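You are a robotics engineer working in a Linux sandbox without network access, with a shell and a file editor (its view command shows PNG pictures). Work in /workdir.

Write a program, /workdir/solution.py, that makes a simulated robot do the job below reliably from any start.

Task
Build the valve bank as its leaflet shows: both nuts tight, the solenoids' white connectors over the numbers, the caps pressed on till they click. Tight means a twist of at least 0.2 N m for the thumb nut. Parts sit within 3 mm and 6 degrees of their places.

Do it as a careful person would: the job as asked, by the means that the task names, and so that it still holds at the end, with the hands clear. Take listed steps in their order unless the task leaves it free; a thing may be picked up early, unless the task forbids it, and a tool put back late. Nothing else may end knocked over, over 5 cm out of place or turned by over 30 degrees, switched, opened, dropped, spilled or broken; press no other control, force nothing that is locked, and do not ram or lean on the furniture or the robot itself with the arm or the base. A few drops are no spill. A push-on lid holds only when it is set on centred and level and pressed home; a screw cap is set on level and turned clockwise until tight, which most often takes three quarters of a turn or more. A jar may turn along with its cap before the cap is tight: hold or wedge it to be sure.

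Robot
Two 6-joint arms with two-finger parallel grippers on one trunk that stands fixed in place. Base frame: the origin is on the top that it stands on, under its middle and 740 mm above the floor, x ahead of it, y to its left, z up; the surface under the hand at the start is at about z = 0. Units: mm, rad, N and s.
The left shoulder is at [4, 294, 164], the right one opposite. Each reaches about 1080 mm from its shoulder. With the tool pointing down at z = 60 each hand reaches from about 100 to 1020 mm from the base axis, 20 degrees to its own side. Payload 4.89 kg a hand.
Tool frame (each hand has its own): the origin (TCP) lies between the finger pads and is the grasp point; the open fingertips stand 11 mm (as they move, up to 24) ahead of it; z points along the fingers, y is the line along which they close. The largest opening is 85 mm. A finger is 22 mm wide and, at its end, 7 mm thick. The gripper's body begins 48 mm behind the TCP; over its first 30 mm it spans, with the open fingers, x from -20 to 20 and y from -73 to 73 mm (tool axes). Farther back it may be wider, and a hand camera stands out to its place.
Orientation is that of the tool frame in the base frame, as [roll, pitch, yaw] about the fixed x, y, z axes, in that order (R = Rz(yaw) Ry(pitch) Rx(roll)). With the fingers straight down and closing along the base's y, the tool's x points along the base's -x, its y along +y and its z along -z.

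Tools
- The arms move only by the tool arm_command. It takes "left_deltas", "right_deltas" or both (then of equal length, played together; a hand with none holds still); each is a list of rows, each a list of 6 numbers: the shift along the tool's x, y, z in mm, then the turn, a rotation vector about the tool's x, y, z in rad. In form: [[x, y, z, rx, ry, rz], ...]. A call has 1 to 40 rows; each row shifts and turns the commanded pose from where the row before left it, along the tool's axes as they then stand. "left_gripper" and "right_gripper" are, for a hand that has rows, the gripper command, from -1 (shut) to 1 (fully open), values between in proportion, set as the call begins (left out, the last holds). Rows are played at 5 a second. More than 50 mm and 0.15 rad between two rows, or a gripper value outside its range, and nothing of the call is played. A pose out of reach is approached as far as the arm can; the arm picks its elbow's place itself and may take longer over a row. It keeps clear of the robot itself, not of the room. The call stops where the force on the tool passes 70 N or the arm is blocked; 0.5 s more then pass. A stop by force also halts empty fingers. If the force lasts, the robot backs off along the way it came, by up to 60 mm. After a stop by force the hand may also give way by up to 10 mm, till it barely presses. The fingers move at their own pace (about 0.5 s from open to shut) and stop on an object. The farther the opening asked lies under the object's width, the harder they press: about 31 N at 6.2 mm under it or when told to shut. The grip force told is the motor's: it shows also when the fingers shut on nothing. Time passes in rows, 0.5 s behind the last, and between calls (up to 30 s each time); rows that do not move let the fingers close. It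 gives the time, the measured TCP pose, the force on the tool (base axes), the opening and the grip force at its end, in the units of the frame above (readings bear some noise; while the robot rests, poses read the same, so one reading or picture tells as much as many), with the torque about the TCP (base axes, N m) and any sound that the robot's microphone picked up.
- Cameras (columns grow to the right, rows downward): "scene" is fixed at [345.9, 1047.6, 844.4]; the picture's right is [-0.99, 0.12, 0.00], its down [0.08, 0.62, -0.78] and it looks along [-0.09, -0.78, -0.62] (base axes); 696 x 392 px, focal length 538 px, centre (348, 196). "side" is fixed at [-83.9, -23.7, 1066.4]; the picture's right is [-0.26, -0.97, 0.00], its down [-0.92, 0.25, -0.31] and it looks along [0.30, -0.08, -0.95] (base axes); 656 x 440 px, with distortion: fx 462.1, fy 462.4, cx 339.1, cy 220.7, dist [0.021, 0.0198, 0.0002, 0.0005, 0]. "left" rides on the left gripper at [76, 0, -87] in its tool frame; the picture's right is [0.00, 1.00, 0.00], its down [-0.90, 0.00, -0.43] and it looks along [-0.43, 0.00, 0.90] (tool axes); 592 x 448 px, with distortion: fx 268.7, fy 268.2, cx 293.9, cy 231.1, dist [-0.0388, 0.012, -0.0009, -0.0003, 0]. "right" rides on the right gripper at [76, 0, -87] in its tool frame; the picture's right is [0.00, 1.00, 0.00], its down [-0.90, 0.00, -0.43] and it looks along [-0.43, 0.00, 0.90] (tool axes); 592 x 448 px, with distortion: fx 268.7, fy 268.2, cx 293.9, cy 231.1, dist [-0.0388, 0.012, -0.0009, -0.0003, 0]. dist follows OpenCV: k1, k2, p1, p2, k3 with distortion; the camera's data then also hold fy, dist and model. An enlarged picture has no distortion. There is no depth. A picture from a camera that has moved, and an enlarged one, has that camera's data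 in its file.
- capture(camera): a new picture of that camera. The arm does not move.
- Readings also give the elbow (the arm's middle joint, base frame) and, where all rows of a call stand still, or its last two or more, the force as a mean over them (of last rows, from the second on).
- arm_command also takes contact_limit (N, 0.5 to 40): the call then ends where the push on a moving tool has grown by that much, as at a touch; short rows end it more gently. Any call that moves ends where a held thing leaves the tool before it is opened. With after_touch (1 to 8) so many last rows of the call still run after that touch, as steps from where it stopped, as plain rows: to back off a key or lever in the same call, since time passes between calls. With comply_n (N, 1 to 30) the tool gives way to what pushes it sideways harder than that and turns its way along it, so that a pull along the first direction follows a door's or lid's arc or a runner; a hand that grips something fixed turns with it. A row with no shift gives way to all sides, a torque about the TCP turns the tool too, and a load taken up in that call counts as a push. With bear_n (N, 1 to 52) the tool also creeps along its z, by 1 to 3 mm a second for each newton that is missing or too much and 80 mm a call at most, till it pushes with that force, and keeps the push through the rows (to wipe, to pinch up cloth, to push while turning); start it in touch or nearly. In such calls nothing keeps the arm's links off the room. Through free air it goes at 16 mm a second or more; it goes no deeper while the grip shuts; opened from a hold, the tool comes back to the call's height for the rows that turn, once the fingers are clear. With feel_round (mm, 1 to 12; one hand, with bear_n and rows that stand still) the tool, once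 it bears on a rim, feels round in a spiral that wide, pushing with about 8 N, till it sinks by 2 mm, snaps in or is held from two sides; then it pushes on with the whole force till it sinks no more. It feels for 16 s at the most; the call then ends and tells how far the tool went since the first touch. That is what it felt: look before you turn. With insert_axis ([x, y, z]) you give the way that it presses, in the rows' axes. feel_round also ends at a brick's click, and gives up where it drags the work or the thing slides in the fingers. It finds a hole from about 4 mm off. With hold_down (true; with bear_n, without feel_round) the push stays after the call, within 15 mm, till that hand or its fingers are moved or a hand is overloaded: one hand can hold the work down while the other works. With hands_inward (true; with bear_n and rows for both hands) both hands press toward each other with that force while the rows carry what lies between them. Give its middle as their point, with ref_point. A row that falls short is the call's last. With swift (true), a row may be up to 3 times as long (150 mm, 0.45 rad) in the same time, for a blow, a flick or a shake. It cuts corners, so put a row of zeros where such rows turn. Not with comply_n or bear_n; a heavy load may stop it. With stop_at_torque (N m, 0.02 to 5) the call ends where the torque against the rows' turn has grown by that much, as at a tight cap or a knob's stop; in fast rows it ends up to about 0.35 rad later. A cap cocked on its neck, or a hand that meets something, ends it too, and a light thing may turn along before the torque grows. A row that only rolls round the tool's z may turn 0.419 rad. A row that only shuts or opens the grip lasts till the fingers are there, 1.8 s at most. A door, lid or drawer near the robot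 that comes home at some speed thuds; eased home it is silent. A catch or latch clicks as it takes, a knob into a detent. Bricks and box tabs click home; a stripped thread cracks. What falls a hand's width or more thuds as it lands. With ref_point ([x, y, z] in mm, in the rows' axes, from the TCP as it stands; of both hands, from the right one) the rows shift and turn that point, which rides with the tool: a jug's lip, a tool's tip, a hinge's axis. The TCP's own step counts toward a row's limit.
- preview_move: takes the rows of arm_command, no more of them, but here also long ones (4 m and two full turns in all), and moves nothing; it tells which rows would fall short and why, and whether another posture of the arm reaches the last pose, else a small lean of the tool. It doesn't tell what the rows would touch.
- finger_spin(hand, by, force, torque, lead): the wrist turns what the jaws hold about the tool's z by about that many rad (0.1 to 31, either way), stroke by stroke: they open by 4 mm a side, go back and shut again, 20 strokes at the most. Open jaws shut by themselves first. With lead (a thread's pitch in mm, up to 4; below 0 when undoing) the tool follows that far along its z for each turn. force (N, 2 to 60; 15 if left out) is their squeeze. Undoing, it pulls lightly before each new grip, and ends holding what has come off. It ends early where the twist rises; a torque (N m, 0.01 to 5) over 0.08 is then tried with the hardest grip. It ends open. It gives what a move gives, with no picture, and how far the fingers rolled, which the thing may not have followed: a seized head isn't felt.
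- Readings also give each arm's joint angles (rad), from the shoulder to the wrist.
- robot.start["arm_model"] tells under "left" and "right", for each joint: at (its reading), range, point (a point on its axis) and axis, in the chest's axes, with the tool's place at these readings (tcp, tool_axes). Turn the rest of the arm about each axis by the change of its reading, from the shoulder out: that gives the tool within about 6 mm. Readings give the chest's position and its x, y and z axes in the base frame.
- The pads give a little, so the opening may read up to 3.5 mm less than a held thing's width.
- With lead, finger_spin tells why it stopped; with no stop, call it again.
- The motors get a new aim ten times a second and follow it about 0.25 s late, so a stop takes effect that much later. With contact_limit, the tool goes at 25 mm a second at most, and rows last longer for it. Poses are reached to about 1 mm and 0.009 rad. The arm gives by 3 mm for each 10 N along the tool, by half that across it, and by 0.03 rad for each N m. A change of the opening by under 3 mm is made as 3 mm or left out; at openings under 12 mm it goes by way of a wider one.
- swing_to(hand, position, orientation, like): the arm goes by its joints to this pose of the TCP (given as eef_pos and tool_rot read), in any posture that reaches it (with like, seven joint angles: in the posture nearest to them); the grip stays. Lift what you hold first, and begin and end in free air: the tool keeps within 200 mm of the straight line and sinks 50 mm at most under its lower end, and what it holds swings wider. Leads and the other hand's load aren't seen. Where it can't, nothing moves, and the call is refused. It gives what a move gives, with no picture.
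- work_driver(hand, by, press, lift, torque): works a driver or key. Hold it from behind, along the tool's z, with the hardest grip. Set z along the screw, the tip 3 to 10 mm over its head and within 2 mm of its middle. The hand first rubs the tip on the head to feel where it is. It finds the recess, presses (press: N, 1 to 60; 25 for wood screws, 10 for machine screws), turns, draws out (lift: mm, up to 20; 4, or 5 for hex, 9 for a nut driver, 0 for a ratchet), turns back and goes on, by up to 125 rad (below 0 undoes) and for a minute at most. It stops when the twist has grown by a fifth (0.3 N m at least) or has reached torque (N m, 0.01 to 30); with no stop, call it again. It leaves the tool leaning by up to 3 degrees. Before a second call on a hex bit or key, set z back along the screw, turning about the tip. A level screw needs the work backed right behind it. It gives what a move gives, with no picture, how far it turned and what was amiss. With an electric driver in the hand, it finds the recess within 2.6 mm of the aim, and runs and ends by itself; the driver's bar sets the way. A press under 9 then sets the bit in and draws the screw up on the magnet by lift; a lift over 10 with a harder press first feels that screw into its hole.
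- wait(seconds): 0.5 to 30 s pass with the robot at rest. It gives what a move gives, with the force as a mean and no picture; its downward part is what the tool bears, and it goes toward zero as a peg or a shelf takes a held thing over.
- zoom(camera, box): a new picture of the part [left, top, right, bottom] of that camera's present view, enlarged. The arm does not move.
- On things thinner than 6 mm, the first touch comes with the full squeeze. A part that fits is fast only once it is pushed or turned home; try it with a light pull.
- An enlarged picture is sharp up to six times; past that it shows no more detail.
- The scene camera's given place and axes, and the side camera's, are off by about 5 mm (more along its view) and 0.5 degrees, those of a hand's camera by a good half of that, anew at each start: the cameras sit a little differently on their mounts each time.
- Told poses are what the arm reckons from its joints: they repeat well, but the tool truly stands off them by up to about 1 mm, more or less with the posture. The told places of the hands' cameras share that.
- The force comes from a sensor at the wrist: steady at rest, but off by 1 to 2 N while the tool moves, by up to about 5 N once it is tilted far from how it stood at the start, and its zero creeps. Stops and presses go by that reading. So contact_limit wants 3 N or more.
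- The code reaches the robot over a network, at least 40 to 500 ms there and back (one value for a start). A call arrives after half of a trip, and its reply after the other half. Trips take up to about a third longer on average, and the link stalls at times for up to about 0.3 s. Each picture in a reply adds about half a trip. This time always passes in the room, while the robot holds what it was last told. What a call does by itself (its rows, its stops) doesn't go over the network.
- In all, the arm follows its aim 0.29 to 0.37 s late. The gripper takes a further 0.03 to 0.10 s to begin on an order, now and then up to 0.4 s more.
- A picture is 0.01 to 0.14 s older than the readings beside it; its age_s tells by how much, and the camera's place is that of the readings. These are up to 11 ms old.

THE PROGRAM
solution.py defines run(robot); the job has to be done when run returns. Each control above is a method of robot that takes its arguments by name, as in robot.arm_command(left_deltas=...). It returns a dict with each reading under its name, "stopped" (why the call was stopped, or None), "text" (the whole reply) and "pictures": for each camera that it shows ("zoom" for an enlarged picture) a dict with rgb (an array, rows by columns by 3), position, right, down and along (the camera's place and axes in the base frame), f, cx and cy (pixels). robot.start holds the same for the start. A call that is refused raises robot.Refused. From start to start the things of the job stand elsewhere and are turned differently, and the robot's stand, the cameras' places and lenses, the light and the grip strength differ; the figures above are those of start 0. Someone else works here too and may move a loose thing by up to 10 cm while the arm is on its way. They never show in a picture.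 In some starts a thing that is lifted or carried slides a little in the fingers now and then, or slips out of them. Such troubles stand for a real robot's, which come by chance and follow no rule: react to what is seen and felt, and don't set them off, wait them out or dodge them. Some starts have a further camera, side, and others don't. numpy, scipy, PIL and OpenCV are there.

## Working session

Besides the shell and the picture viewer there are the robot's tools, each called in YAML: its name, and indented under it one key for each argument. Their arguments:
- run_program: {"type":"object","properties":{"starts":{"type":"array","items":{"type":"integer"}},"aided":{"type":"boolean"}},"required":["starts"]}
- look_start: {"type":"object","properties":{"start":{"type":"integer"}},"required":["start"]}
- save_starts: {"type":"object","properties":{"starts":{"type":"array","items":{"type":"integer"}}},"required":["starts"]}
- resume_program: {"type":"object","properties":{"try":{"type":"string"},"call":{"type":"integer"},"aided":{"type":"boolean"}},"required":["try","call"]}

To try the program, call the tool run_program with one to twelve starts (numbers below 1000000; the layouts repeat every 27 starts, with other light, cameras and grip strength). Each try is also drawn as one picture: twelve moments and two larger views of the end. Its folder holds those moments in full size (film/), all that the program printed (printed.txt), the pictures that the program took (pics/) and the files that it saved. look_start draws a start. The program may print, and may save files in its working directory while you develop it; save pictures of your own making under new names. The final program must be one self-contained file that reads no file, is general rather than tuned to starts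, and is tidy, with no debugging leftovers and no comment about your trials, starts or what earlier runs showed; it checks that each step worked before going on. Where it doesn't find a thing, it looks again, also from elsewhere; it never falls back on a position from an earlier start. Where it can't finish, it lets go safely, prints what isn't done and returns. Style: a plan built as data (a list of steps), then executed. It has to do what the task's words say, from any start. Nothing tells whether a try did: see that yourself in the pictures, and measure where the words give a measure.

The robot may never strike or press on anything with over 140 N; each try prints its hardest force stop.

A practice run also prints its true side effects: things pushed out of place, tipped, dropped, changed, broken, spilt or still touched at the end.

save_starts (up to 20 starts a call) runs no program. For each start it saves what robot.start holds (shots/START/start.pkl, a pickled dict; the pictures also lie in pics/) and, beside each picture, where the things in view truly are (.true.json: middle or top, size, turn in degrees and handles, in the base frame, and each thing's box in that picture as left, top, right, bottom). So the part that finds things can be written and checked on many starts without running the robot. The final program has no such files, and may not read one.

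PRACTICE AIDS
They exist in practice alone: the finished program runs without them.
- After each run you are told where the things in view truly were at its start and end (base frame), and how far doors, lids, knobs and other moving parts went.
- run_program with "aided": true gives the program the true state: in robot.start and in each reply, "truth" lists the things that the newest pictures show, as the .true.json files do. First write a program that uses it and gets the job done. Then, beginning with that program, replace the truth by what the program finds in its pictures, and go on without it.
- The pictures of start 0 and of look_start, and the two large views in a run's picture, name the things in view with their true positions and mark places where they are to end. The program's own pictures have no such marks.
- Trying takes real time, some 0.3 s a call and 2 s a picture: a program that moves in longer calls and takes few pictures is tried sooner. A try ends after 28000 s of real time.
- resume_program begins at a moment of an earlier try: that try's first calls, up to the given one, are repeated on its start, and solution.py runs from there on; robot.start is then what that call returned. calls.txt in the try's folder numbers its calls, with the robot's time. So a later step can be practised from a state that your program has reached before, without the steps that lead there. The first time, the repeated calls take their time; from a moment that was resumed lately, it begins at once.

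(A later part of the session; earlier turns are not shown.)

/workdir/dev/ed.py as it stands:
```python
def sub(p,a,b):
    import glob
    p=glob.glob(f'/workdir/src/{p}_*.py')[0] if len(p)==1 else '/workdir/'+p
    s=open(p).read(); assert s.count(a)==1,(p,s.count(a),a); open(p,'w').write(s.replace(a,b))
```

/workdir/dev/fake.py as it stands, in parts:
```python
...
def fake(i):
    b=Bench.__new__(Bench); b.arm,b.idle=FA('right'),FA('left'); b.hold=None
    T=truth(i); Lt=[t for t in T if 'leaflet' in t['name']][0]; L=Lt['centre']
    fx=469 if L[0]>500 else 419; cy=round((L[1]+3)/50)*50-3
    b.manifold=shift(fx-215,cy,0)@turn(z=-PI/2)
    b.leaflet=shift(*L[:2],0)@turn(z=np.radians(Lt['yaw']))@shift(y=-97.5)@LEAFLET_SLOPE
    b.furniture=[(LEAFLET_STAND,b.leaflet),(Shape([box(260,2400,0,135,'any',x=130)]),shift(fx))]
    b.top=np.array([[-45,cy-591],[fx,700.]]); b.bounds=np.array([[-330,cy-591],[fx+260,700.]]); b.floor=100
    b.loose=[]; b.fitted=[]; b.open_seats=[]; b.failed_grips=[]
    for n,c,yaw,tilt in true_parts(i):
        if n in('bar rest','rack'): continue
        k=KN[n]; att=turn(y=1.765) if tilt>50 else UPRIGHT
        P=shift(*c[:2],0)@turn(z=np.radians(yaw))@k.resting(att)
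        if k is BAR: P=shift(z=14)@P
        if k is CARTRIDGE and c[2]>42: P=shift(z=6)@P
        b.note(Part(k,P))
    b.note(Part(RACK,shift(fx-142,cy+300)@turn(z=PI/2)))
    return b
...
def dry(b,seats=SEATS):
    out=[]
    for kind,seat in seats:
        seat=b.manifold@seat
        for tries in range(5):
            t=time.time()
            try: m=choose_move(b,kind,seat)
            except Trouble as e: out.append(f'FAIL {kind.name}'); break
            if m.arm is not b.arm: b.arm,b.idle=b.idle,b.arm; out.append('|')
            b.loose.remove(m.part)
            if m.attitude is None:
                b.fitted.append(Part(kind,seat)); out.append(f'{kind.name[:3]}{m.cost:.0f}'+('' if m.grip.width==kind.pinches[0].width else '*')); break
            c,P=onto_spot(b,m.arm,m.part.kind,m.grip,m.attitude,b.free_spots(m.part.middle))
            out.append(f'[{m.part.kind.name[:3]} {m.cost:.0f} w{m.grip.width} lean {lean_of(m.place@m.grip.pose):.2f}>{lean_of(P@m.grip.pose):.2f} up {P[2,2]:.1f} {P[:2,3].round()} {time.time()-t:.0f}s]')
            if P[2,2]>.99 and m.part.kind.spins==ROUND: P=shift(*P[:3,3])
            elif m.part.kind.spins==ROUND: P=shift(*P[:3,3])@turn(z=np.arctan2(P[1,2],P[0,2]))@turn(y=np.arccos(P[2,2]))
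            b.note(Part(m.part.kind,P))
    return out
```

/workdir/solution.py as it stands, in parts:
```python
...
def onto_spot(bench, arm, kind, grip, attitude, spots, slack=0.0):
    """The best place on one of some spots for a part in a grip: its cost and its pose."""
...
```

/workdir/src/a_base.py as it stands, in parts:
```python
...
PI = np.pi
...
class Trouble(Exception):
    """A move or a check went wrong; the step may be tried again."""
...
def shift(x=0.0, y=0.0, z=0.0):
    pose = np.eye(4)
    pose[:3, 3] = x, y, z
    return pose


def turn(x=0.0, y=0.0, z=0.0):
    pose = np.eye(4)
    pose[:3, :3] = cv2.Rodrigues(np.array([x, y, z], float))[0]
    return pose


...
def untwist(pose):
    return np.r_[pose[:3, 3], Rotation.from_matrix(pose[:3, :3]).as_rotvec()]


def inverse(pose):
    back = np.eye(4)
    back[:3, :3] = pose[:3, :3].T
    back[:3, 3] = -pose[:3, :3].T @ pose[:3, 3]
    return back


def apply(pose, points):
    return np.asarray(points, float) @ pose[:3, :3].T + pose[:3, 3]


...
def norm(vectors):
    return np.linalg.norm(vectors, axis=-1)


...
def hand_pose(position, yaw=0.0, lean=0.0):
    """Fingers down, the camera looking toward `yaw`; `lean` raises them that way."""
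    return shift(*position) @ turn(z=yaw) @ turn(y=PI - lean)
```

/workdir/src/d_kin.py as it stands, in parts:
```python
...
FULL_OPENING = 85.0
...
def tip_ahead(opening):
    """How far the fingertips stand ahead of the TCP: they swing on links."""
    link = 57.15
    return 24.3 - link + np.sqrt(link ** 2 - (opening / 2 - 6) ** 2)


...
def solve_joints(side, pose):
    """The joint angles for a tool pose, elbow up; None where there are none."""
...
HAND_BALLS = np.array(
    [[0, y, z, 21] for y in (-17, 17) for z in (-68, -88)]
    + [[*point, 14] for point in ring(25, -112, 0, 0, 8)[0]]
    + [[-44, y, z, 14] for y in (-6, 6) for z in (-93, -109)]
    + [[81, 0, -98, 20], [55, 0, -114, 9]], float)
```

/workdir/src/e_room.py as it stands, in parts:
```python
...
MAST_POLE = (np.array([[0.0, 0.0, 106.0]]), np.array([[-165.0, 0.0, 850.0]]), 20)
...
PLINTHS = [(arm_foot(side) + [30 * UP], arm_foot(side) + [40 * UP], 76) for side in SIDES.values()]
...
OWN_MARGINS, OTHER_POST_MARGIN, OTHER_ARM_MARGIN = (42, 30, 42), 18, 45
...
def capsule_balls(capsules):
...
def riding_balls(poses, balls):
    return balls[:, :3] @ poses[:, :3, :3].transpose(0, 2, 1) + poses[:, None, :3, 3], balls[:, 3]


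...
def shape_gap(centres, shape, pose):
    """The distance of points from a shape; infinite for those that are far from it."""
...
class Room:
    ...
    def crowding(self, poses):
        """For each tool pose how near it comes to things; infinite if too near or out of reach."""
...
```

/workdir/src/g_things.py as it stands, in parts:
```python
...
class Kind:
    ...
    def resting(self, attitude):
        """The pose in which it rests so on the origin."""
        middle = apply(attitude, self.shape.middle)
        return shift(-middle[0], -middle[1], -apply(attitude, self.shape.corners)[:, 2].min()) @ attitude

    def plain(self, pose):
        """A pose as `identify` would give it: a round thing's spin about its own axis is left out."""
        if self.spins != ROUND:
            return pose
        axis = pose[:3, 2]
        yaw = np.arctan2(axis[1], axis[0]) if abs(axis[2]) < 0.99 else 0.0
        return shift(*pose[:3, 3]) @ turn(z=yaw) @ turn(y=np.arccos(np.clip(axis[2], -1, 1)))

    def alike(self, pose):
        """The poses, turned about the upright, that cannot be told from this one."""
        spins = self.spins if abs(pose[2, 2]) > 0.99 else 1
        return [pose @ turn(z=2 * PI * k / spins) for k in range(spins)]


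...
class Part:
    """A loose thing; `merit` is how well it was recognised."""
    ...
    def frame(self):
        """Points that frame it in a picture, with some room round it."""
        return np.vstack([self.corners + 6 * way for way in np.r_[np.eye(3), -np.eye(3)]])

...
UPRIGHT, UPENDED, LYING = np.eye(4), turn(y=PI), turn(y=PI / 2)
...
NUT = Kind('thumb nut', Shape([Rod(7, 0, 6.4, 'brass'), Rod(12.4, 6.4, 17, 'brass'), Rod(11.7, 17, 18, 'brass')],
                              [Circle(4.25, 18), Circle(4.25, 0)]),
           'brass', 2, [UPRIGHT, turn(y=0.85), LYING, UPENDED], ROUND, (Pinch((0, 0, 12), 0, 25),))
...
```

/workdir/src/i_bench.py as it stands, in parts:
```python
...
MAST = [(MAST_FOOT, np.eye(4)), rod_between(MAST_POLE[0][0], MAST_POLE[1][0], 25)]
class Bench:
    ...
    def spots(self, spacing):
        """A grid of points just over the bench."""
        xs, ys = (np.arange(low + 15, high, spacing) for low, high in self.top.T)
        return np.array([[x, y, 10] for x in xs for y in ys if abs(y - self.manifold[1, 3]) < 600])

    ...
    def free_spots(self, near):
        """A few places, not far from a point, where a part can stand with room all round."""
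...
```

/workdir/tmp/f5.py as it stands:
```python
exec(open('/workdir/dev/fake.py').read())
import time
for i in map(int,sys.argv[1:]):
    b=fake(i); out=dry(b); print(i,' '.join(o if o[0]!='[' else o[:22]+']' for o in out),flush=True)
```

```bash
cd /workdir; cp -r src tmp/src_023; python3 - <<'E'
import sys; sys.path.insert(0,'dev')
from ed import sub
# ---- room
sub('e',"""OWN_MARGINS, OTHER_POST_MARGIN, OTHER_ARM_MARGIN = (42, 30, 42), 18, 45
POLE_MARGIN, POLE_ARM_MARGIN, PLINTH_MARGIN = 10, 24, 34
""","""OWN_MARGINS, OTHER_POST_MARGIN, OTHER_ARM_MARGIN, PLINTH_MARGIN = (42, 30, 43), 21, 40, 34
POLE_MARGINS = {'upper arm': 40, 'forearm': 30, 'wrist': 13, 'hand': 10, 'fingers': 10, 'load': 0}
ELBOW_BULGE = 24.0
""")
sub('e',"""        groups = {'arm': capsule_balls(links[1:5]), 'wrist': capsule_balls(links[5:]),
                  'hand': riding_balls(poses, HAND_BALLS),
""","""        groups = {'upper arm': capsule_balls(links[1:3]), 'forearm': capsule_balls(links[3:5]),
                  'wrist': capsule_balls(links[5:]), 'hand': riding_balls(poses, HAND_BALLS),
""")
sub('e',"""            guards = [(post, OTHER_POST_MARGIN), (MAST_POLE, POLE_ARM_MARGIN if name == 'arm' else POLE_MARGIN)]
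            guards += [(capsule, OTHER_ARM_MARGIN) for capsule in others]
            guards += [(plinth, PLINTH_MARGIN) for plinth in PLINTHS if name not in ('arm', 'wrist')]
            guards += zip(links, OWN_MARGINS) if name != 'arm' else []
            fine = name in ('fingers', 'load')
            margin = self.finger_margin if fine else self.body_margin
""","""            guards = [(post, OTHER_POST_MARGIN), (MAST_POLE, POLE_MARGINS[name])]
            guards += [(capsule, OTHER_ARM_MARGIN) for capsule in others]
            if 'arm' not in name:
                guards += [*zip(links, OWN_MARGINS), *((plinth, PLINTH_MARGIN) for plinth in PLINTHS)]
            fine = name in ('fingers', 'load')
            margin = self.finger_margin if fine else self.body_margin + ELBOW_BULGE * (name == 'forearm')
""")
# ---- things
sub('g',"""Pinch = namedtuple('Pinch', 'point yaw width')
ROUND = 24
""","""# A pinch closes along the y of its frame; the less it costs, the better it holds.
Pinch = namedtuple('Pinch', 'frame width cost')
ALONG_X, ALONG_Z = turn(z=PI / 2), turn(x=PI / 2)
ROUND = 24


def stands(pose):
    \"\"\"Whether a thing's own z points straight up.\"\"\"
    return pose[2, 2] > 0.9999
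""")
sub('g',"`pinches` are where the fingers may take it, the best first.","`pinches` are where the fingers may take it.")
sub('g',"if abs(axis[2]) < 0.99 else 0.0","if abs(axis[2]) < 0.9999 else 0.0")
sub('g',"if abs(pose[2, 2]) > 0.99 else 1","if abs(pose[2, 2]) > 0.9999 else 1")
sub('g',"(Pinch((0, 0, 35.5), 0, 12), Pinch((0, 0, 43), 0, 12)))","""(Pinch(shift(z=35.5), 12, 0), Pinch(shift(z=43), 12, 1.5), Pinch(shift(z=54), 12, 4),
                  Pinch(shift(z=25), 28, 5), Pinch(shift(z=38.5) @ ALONG_Z, 77, 5)))""")
sub('g',"tuple(Pinch((x, 0, 4), 0, 36) for x in (0, 26, -26)))","tuple(Pinch(shift(x, 0, 4), 36, abs(x) / 8) for x in (0, 26, -26, 52, -52)))")
sub('g',"ROUND, (Pinch((0, 0, 12), 0, 25),))","ROUND,\n           (Pinch(shift(z=12), 25, 0), Pinch(shift(z=9) @ ALONG_Z, 18, 1)))")
sub('g',"ROUND, (Pinch((0, 0, 8.5), 0, 19),))","ROUND,\n           (Pinch(shift(z=8.5), 19, 0), Pinch(shift(z=8) @ ALONG_Z, 16, 1)))")
sub('g',"""                  (Pinch((0, 0, 16), PI / 2, 30), Pinch((0, -6, 16), 0, 46),
                   Pinch((0, 11, 16), PI / 2, 30), Pinch((0, -11, 16), PI / 2, 30)))""","""                  (Pinch(shift(0, -6, 16), 46, 1.5), Pinch(shift(z=16) @ ALONG_Z, 32, 1),
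                   *(Pinch(shift(0, y, 16) @ ALONG_X, 30, abs(y) / 4) for y in (0, 11, -11))))""")
# ---- bench
sub('i',"self.open_seats, self.failed_grips = [], []","self.open_seats, self.failures = [], []")
sub('i',"""    def swap(self):""","""    @contextmanager
    def trying(self, tool):
        \"\"\"Remembers a pose of the hand if work there goes wrong, so that others are preferred.\"\"\"
        try:
            yield
        except Trouble:
            self.failures.append((self.arm, tool))
            raise

    def swap(self):""")
sub('a',"from dataclasses import dataclass\nfrom functools import cached_property\n","from contextlib import contextmanager\nfrom dataclasses import dataclass\nfrom functools import cached_property, partial\n")
sub('i',"""        while len(chosen) < 4 and np.isfinite(merits.max()):
            chosen.append(spots[merits.argmax()] * [1, 1, 0])
            merits[norm(spots - chosen[-1]) < 130] = -np.inf""","""        while len(chosen) < 6 and np.isfinite(merits.max()):
            chosen.append(spots[merits.argmax()] * [1, 1, 0])
            merits[norm(spots - chosen[-1]) < 110] = -np.inf""")
sub('i',"if pose[2, 2] > 0.99 and solid_gap","if stands(pose) and solid_gap")
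sub('h',"0.04 * (pose[2, 2] > 0.99)","0.04 * stands(pose)")
E
cat > src/j_grips.py <<'E'


# ---------------------------------------------------------------- choosing how to take a part

PINCH_DEPTH, PAD_WIDTH, FINGER_THICKNESS, TIP_CLEARANCE = 5.5, 22.0, 7.0, 1.7
FINGER_ROOM, HOVER_HEIGHT = 10.0, 110.0
LEANS = np.arange(-17, 19) * PI / 18
# How far off the pads' middle a part is taken, and by how much the fingers open round it.
ROOMY = [(0, FINGER_ROOM)]
SNUG = list(itertools.product((0, 7, -7), (FINGER_ROOM, 5)))
EASY, FAIR = 10, 18
# A grip's pose is the tool's in the part's frame. A move takes a part from its `place` to its
# seat or, if it has a `goal`, to that pose in the open, from where a later move takes it on.
Grip = namedtuple('Grip', 'pose width opening cost')
Move = namedtuple('Move', 'cost arm part place grip goal')
cost = attrgetter('cost')


def lean_of(tool):
    """How far the fingers lean from straight down; infinite if that is too far to work so."""
    lean = np.arccos(np.clip(-tool[2, 2], -1, 1))
    return lean if abs(tool[2, 1]) < 0.45 and lean < 1.1 else np.inf


def flips(pose):
    """How many quarter turns a part is from upright."""
    return round(np.arccos(np.clip(pose[2, 2], -1, 1)) / (PI / 2))


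def hover(tool):
    """The pose from which the hand comes down along its fingers."""
    return tool @ shift(z=HOVER_HEIGHT / tool[2, 2])


def grips(kind, attitudes, leans, ways):
    """Yields the grips that keep the fingertips off the bench with the part in these attitudes."""
    for pinch, side, lean in itertools.product(kind.pinches, (0, PI), leans):
        tip, half = tip_ahead(pinch.width), pinch.width / 2 + FINGER_THICKNESS
        tips = [[x * PAD_WIDTH / 2, y * half, tip] for x in (-1, 1) for y in (-1, 1)]
        centred = pinch.frame @ hand_pose((0, 0, 0), side, lean) @ shift(z=PINCH_DEPTH - tip)
        leaning = sum(lean_of(attitude @ centred) ** 2 for attitude in attitudes)
        is_new = side == 0 or lean != 0 or kind.spins == 1
        for aside, room in ways if np.isfinite(leaning) and is_new else []:
            pose = deepest = centred @ shift(x=aside)
            for up in [attitude[2, :3] for attitude in attitudes]:
                lack = (kind.shape.corners @ up).min() + TIP_CLEARANCE - (apply(pose, tips) @ up).min()
                pose = shift(*up * max(lack, 0)) @ pose
            off = (inverse(deepest) @ pose)[:3, 3]
            if -off[2] < 8.5 and abs(aside + off[0]) < 8:
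                awkward = 3 * leaning - 0.5 * off[2] + 0.5 * abs(aside) + 0.6 * (FINGER_ROOM - room)
                yield Grip(pose, pinch.width, min(pinch.width + room, FULL_OPENING), pinch.cost + awkward)


def grip_costs(bench, arm, kind, grip, places, part=None, slack=0.0):
    """How crowded it is to hold a part at each of some places, and to carry it to or from there."""
    tools = np.array([place @ grip.pose for place in places]).reshape(-1, 4, 4)
    costs = bench.room(arm, grip.opening, floor=-1, slack=slack).crowding(tools)
    ways = [pose for tool in tools[costs < np.inf]
            for pose in (tool @ shift(z=-35), tool @ shift(z=-70), hover(tool))]
    laden = bench.room(arm, grip.opening, but=part, load=apply(inverse(grip.pose), kind.shape.skin), slack=slack)
    costs[costs < np.inf] += laden.crowding(ways).reshape(-1, 3).mean(1)
    for failed in [tool for each, tool in bench.failures if each is arm]:
        is_near = (norm(tools[:, :3, 3] - failed[:3, 3]) < 25) & (tools[:, :3, 2] @ failed[:3, 2] > 0.97)
        costs += is_near * (3 + 6 * (tools[:, :3, 0] @ failed[:3, 0] > 0.8))
    return costs


def pick_up(bench, arm, part, grip):
    """The best of the ways round in which a grip can take a part, as a move."""
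    places = part.kind.alike(part.pose)
    costs = grip.cost + grip_costs(bench, arm, part.kind, grip, places, part)
    costs += [0.25 * norm(untwist(inverse(arm.pose) @ place @ grip.pose)[3:]) for place in places]
    return Move(costs.min(), arm, part, places[costs.argmin()], grip, None)


def onto_seat(bench, arm, kind, grip, seat, slack=0.0):
    """The best of the ways round in which a part in a grip can be seated: its cost and its pose.

    A nut needs room for whole turns, and begins where the wrist has a long turn ahead.
    """
    places = kind.alike(seat)
    costs = grip_costs(bench, arm, kind, grip, places, slack=slack)
    joints = [solve_joints(arm.side, place @ grip.pose) for place in places]
    rolls = np.array([np.nan if each is None else arm.side * each[5] for each in joints])
    if kind is NUT:
        is_free = np.isfinite(costs).sum() >= len(costs) - 2 and np.isfinite(costs[np.abs(rolls) < 2.95]).all()
        costs += 2 * np.nan_to_num(np.abs(rolls - 2.5)) if is_free else np.inf
    else:
        costs += 0.1 * np.nan_to_num(np.abs(rolls))
    return costs.min(), places[costs.argmin()]


def open_places(bench, kind, attitude, near):
    """The poses in which a part can rest that way up on free spots, those on the best spot first."""
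    things = bench.things() + MAST
    places = [shift(*spot) @ turn(z=k * PI / 4) @ kind.resting(attitude)
              for spot in bench.free_spots(near) for k in range(8)]
    return [place for place in places
            if min(shape_gap(apply(place, kind.shape.skin), *thing).min() for thing in things) > 12]


def direct_moves(bench, parts, seat, arm):
    """Yields the moves that take one of some standing parts straight to a seat."""
    kind = parts[0].kind
    for grip in grips(kind, [UPRIGHT], [0.0], ROOMY):
        takes = [pick_up(bench, arm, part, grip) for part in parts if stands(part.pose)]
        if any(np.isfinite(move.cost) for move in takes):
            seating, _ = onto_seat(bench, arm, kind, grip, seat)
            yield from (move._replace(cost=move.cost + seating) for move in takes)


def relay_moves(bench, part, attitude, ways, arm):
    """Yields a few good moves that set a part down in the open, in an attitude."""
    takes = []
    for grip in sorted(grips(part.kind, [part.pose, attitude], LEANS, ways), key=cost):
        if sum(move.cost < grip.cost for move in takes) < 3:
            takes.append(pick_up(bench, arm, part, grip))
    takes = sorted((move for move in takes if np.isfinite(move.cost)), key=cost)[:3]
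    goals = open_places(bench, part.kind, attitude, part.middle) if takes else []
    for move in takes:
        costs = move.cost + grip_costs(bench, arm, part.kind, move.grip, goals) + 0.02 * np.arange(len(goals))
        yield from (move._replace(cost=costs[k], goal=goals[k]) for k in np.argsort(costs)[:10])


def relay_rounds(bench, parts, most_flips, ways):
    """The kinds of relay that there are for some parts, those that leave one upright first."""
    options = [(part, attitude) for part in parts for attitude in part.kind.attitudes
               if flips(attitude) <= most_flips]
    return [partial(relay_moves, bench, part, attitude, ways)
            for part, attitude in sorted(options, key=lambda option: flips(option[1]))]


def sound_move(bench, rounds, seat, limit):
    """From the first round that has one, a move under the cost limit that leads on to the seat."""
    for moves_of in rounds:
        moves = list(moves_of(bench.arm))
        if not any(move.cost < EASY for move in moves):
            moves += [move._replace(cost=move.cost + 3) for move in moves_of(bench.idle)]
        for move in sorted(moves, key=cost)[:15]:
            if move.cost < limit and (move.goal is None or seat is None or leads_on(bench, move, seat, limit)):
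                return move
    return None


def leads_on(bench, move, seat, limit):
    """Whether, after a relay, each further move can get the part nearer upright or onto its seat."""
    after, part = copy.copy(bench), Part(move.part.kind, move.part.kind.plain(move.goal))
    after.loose = [part if each is move.part else each for each in bench.loose]
    rounds = [partial(direct_moves, after, [part], seat), *relay_rounds(after, [part], flips(part.pose) - 1, ROOMY)]
    return sound_move(after, rounds, seat, limit) is not None


def choose_move(bench, kind, seat):
    """The next move toward seating a part of a kind; a neighbour's, if that is in the way."""
    parts = sorted((part for part in bench.loose if part.kind is kind), key=attrgetter('merit'))[::-1]
    if not parts:
        raise Trouble(f'no {kind.name} is to be seen')
    parts = parts[:kind.count - sum(part.kind is kind for part in bench.fitted)]
    points = np.vstack([seat[:3, 3], *(part.corners for part in parts)])
    distances = {other: norm(points - other.middle).min() for other in bench.loose
                 if other.kind.pinches and other not in parts}
    neighbours = [other for other in sorted(distances, key=distances.get) if distances[other] < 90]
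    rounds = [partial(direct_moves, bench, parts, seat), *relay_rounds(bench, parts, 2, SNUG)]
    move = (sound_move(bench, rounds, seat, FAIR) or sound_move(bench, rounds, seat, np.inf)
            or sound_move(bench, relay_rounds(bench, neighbours, 2, SNUG), None, np.inf))
    if not move:
        raise Trouble(f'neither hand can get at a {kind.name}')
    return move
E
python3 - <<'E'
import re
p='/workdir/dev/fake.py'; s=open(p).read()
s=s.replace('b.failed_grips=[]','b.failures=[]').replace('if m.attitude is None:','if m.goal is None:').replace("('' if m.grip.width==kind.pinches[0].width else '*')","('' if m.grip.cost<1 else '*')")
s=s.replace("c,P=onto_spot(b,m.arm,m.part.kind,m.grip,m.attitude,b.free_spots(m.part.middle))","P=m.goal")
s=re.sub(r"            if P\[2,2\]>\.99 and.*\n.*\n","            P=m.part.kind.plain(P)\n",s)
s=s.replace("for tries in range(5)","for tries in range(6)")
open(p,'w').write(s)
E
sed -i 's/o\[:22\]+.\]./o/' tmp/f5.py; export OMP_NUM_THREADS=1; (time python3 tmp/f5.py 0 1 2 3 4 5 6 7 8 9 10 11 12 > tmp/o1.txt) 2>&1 | grep real & python3 tmp/f5.py 13 14 15 16 17 18 19 20 21 23 24 25 26 > tmp/o2.txt; wait; cat tmp/o1.txt tmp/o2.txt
```

```text
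real	0m47.548s
0 car2 car2 car2 cla5* | thu5 [thu 2 w25 lean 0.17>0.17 up 1.0 [ 295. -279.] 1s] thu2 red5 bla4 | gre11* cap3 | cap6 [cap 6 w19 lean 0.35>0.35 up 1.0 [ 295. -279.] 1s] cap3
1 car2 car2 car2 cla5* thu4 | thu5 red4 bla3 gre3* cap3 cap3 cap3
2 car2 car3 [car 10 w12 lean 0.72>1.05 up 1.0 [ 320. -279.] 1s] car2 cla5* thu4 [thu 6 w25 lean 0.52>0.52 up 1.0 [ 320. -279.] 1s] thu3 red7* | bla7* gre4 cap3 cap3 cap3
3 car2 car2 car2 cla5* | thu5 thu3 | [red 6 w30 lean 0.35>0.35 up 1.0 [ 370. -173.] 1s] red4 bla5 gre4* cap3 cap3 cap3
4 car2 car2 car2 cla5* thu4 | thu5 red3 bla3 gre6 cap3 cap3 cap5
5 car2 car3 car8* cla5* | thu6 thu3 [red 6 w30 lean 0.17>0.17 up 1.0 [ 295. -310.] 1s] red3 [bla 5 w46 lean 0.35>0.35 up 1.0 [ 295. -310.] 1s] bla4 gre3* cap3 cap4 | cap7
6 car2 car2 car2 cla5* [thu 4 w25 lean 0.35>0.35 up 1.0 [ 370. -454.] 1s] thu3 [thu 3 w25 lean 0.17>0.17 up 1.0 [ 370. -404.] 1s] thu3 red4 | bla7 gre4 cap3 | cap6 [cap 8 w19 lean 0.52>0.52 up 1.0 [ 320. -329.] 1s] cap4
7 car2 car2 car2 cla5* thu3 [thu 6 w25 lean 0.70>0.70 up 1.0 [ 145. -179.] 1s] | thu5 | red9* | bla6* gre4* cap3 cap3 [cap 4 w19 lean 0.35>0.35 up 1.0 [ 270. -229.] 1s] cap3
8 car2 car3 [car 4 w12 lean 0.17>0.17 up 1.0 [145. 171.] 1s] car2 cla4* | thu5 thu3 red3 bla6 gre5 cap3 cap3 [cap 4 w19 lean 0.17>0.17 up 1.0 [ 345. -404.] 0s] cap3
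9 car2 car2 car3 cla4* thu4 thu4 red5 bla5 | gre6* cap3 cap3 | cap7
10 car2 car2 [car 4 w12 lean 0.35>0.35 up 1.0 [145. 146.] 2s] car2 cla4* thu3 | thu5 red3 bla4 gre5 cap3 cap4 [cap 12 w19 lean 0.70>0.70 up 1.0 [ 145. -179.] 2s] cap3
11 car2 car2 car5* cla5* thu4 | thu5 red3 bla4 [gre 3 w30 lean 0.35>0.35 up 1.0 [ 345. -423.] 1s] gre7* cap3 cap3 [cap 6 w19 lean 0.35>0.35 up 1.0 [ 270. -229.] 1s] cap3
12 car2 car2 car3 cla5* thu3 | thu5 red9* bla4 gre5* cap3 cap4 [cap 4 w19 lean 0.17>0.17 up 1.0 [ 195. -179.] 1s] cap3
13 car2 car5* | car7 | cla7* | thu5 [thu 3 w25 lean 0.17>0.17 up 1.0 [ 145. -154.] 1s] thu2 red3 bla4* gre4 cap3 cap4 [cap 4 w19 lean 0.35>0.35 up 1.0 [ 345. -304.] 1s] cap3
14 car2 car2 car5 cla5* | thu7 [thu 3 w25 lean 0.35>0.35 up 1.0 [ 320. -304.] 1s] thu2 red4 bla6* gre4* cap3 cap3 cap3
15 car2 car2 car2 cla4* thu3 | thu8 red3 [bla 5 w46 lean 0.35>0.35 up 1.0 [ 370. -285.] 1s] bla4* gre4* cap3 cap3 cap3
16 car2 car2 car6* cla5* thu4 | thu8 | red9* bla4 | gre9 cap3 cap3 | cap6
17 car2 car2 car3 cla5* thu3 [thu 3 w25 lean 0.35>0.35 up 1.0 [145.  96.] 1s] thu3 red4 [bla 5 w30 lean 0.52>0.52 up 1.0 [ 314. -504.] 1s] bla5 gre5 cap3 | cap6 cap8
18 car2 car2 [car 3 w12 lean 0.17>0.17 up 1.0 [145. 121.] 1s] car2 cla5* thu4 | thu5 red3 bla4* gre4* cap3 cap3 cap3
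19 car2 car2 car2 cla5* | thu5 thu3 | [red 15 w30 lean 0.17>0.17 up 1.0 [ 349. -350.] 2s] red4 bla4 gre5* cap3 | cap6 [cap 4 w19 lean 0.17>0.17 up 1.0 [ 320. -329.] 1s] cap3
20 car2 car2 car2 cla4* thu3 thu3 | red6 [bla 2 w30 lean 0.17>0.17 up 1.0 [ 320. -298.] 1s] bla3* gre4* cap3 cap3 cap3
21 car2 car2 [car 12 w12 lean 0.72>1.05 up 1.0 [ 320. -329.] 1s] car3 cla4* thu3 [thu 6 w25 lean 0.52>0.52 up 1.0 [145.  71.] 1s] thu3 red5 bla4 gre5* cap3 [cap 5 w19 lean 0.35>0.35 up 1.0 [ 320. -504.] 1s] cap4 [cap 4 w19 lean 0.17>0.17 up 1.0 [145.  71.] 1s] cap3
23 car2 car2 car6* cla4* thu4 [thu 3 w25 lean 0.35>0.35 up 1.0 [195. 121.] 1s] thu3 [red 5 w46 lean 0.35>0.35 up 1.0 [195. 127.] 1s] red3 bla4 gre5* cap3 cap5 [cap 5 w19 lean 0.35>0.35 up 1.0 [195. 121.] 1s] cap3
24 car2 car2 car4 cla5* thu4 [thu 7 w25 lean 0.52>0.52 up 1.0 [ 345. -304.] 1s] thu3 | red11* bla4 gre4* cap3 | cap7 [cap 4 w19 lean 0.17>0.17 up 1.0 [ 345. -454.] 1s] cap4
25 car2 car3 [car 4 w12 lean 0.02>0.02 up -0.2 [145.   9.] 2s] [car 11 w12 lean 0.72>1.05 up 1.0 [370. -54.] 1s] car2 cla4* thu3 thu4 red4* bla4 [gre 4 w30 lean 0.35>0.35 up 1.0 [139. 121.] 1s] gre4* cap3 cap3 | cap6
26 car2 car2 car4* cla5* thu4 thu5 red4* bla4* | gre7 cap3 cap3 cap3
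```

```bash
cd /workdir; wc -l src/*.py dev/*.py; cat dev/mk.sh; cat dev/ed.py
```

```text
    85 src/a_base.py
   126 src/b_shapes.py
   153 src/c_view.py
    90 src/d_kin.py
   148 src/e_room.py
   188 src/f_arm.py
   129 src/g_things.py
   289 src/h_chart.py
   258 src/i_bench.py
   168 src/j_grips.py
   135 src/k_handling.py
   226 src/l_job.py
    30 dev/cam.py
     4 dev/ed.py
    13 dev/env.py
    40 dev/fake.py
    82 dev/hooks.py
    27 dev/ids.py
    30 dev/kin0.py
    35 dev/lib0.py
    45 dev/lib1.py
    16 dev/mont.py
    28 dev/sv.py
    44 dev/t1.py
     8 dev/truth.py
    23 dev/world.py
  2420 total
#!/bin/bash
cd /workdir && cat src/*.py dev/hooks.py "$@" > solution.py && python3 -m py_compile solution.py && echo built
def sub(p,a,b):
    import glob
    p=glob.glob(f'/workdir/src/{p}_*.py')[0] if len(p)==1 else '/workdir/'+p
    s=open(p).read(); assert s.count(a)==1,(p,s.count(a),a); open(p,'w').write(s.replace(a,b))
```

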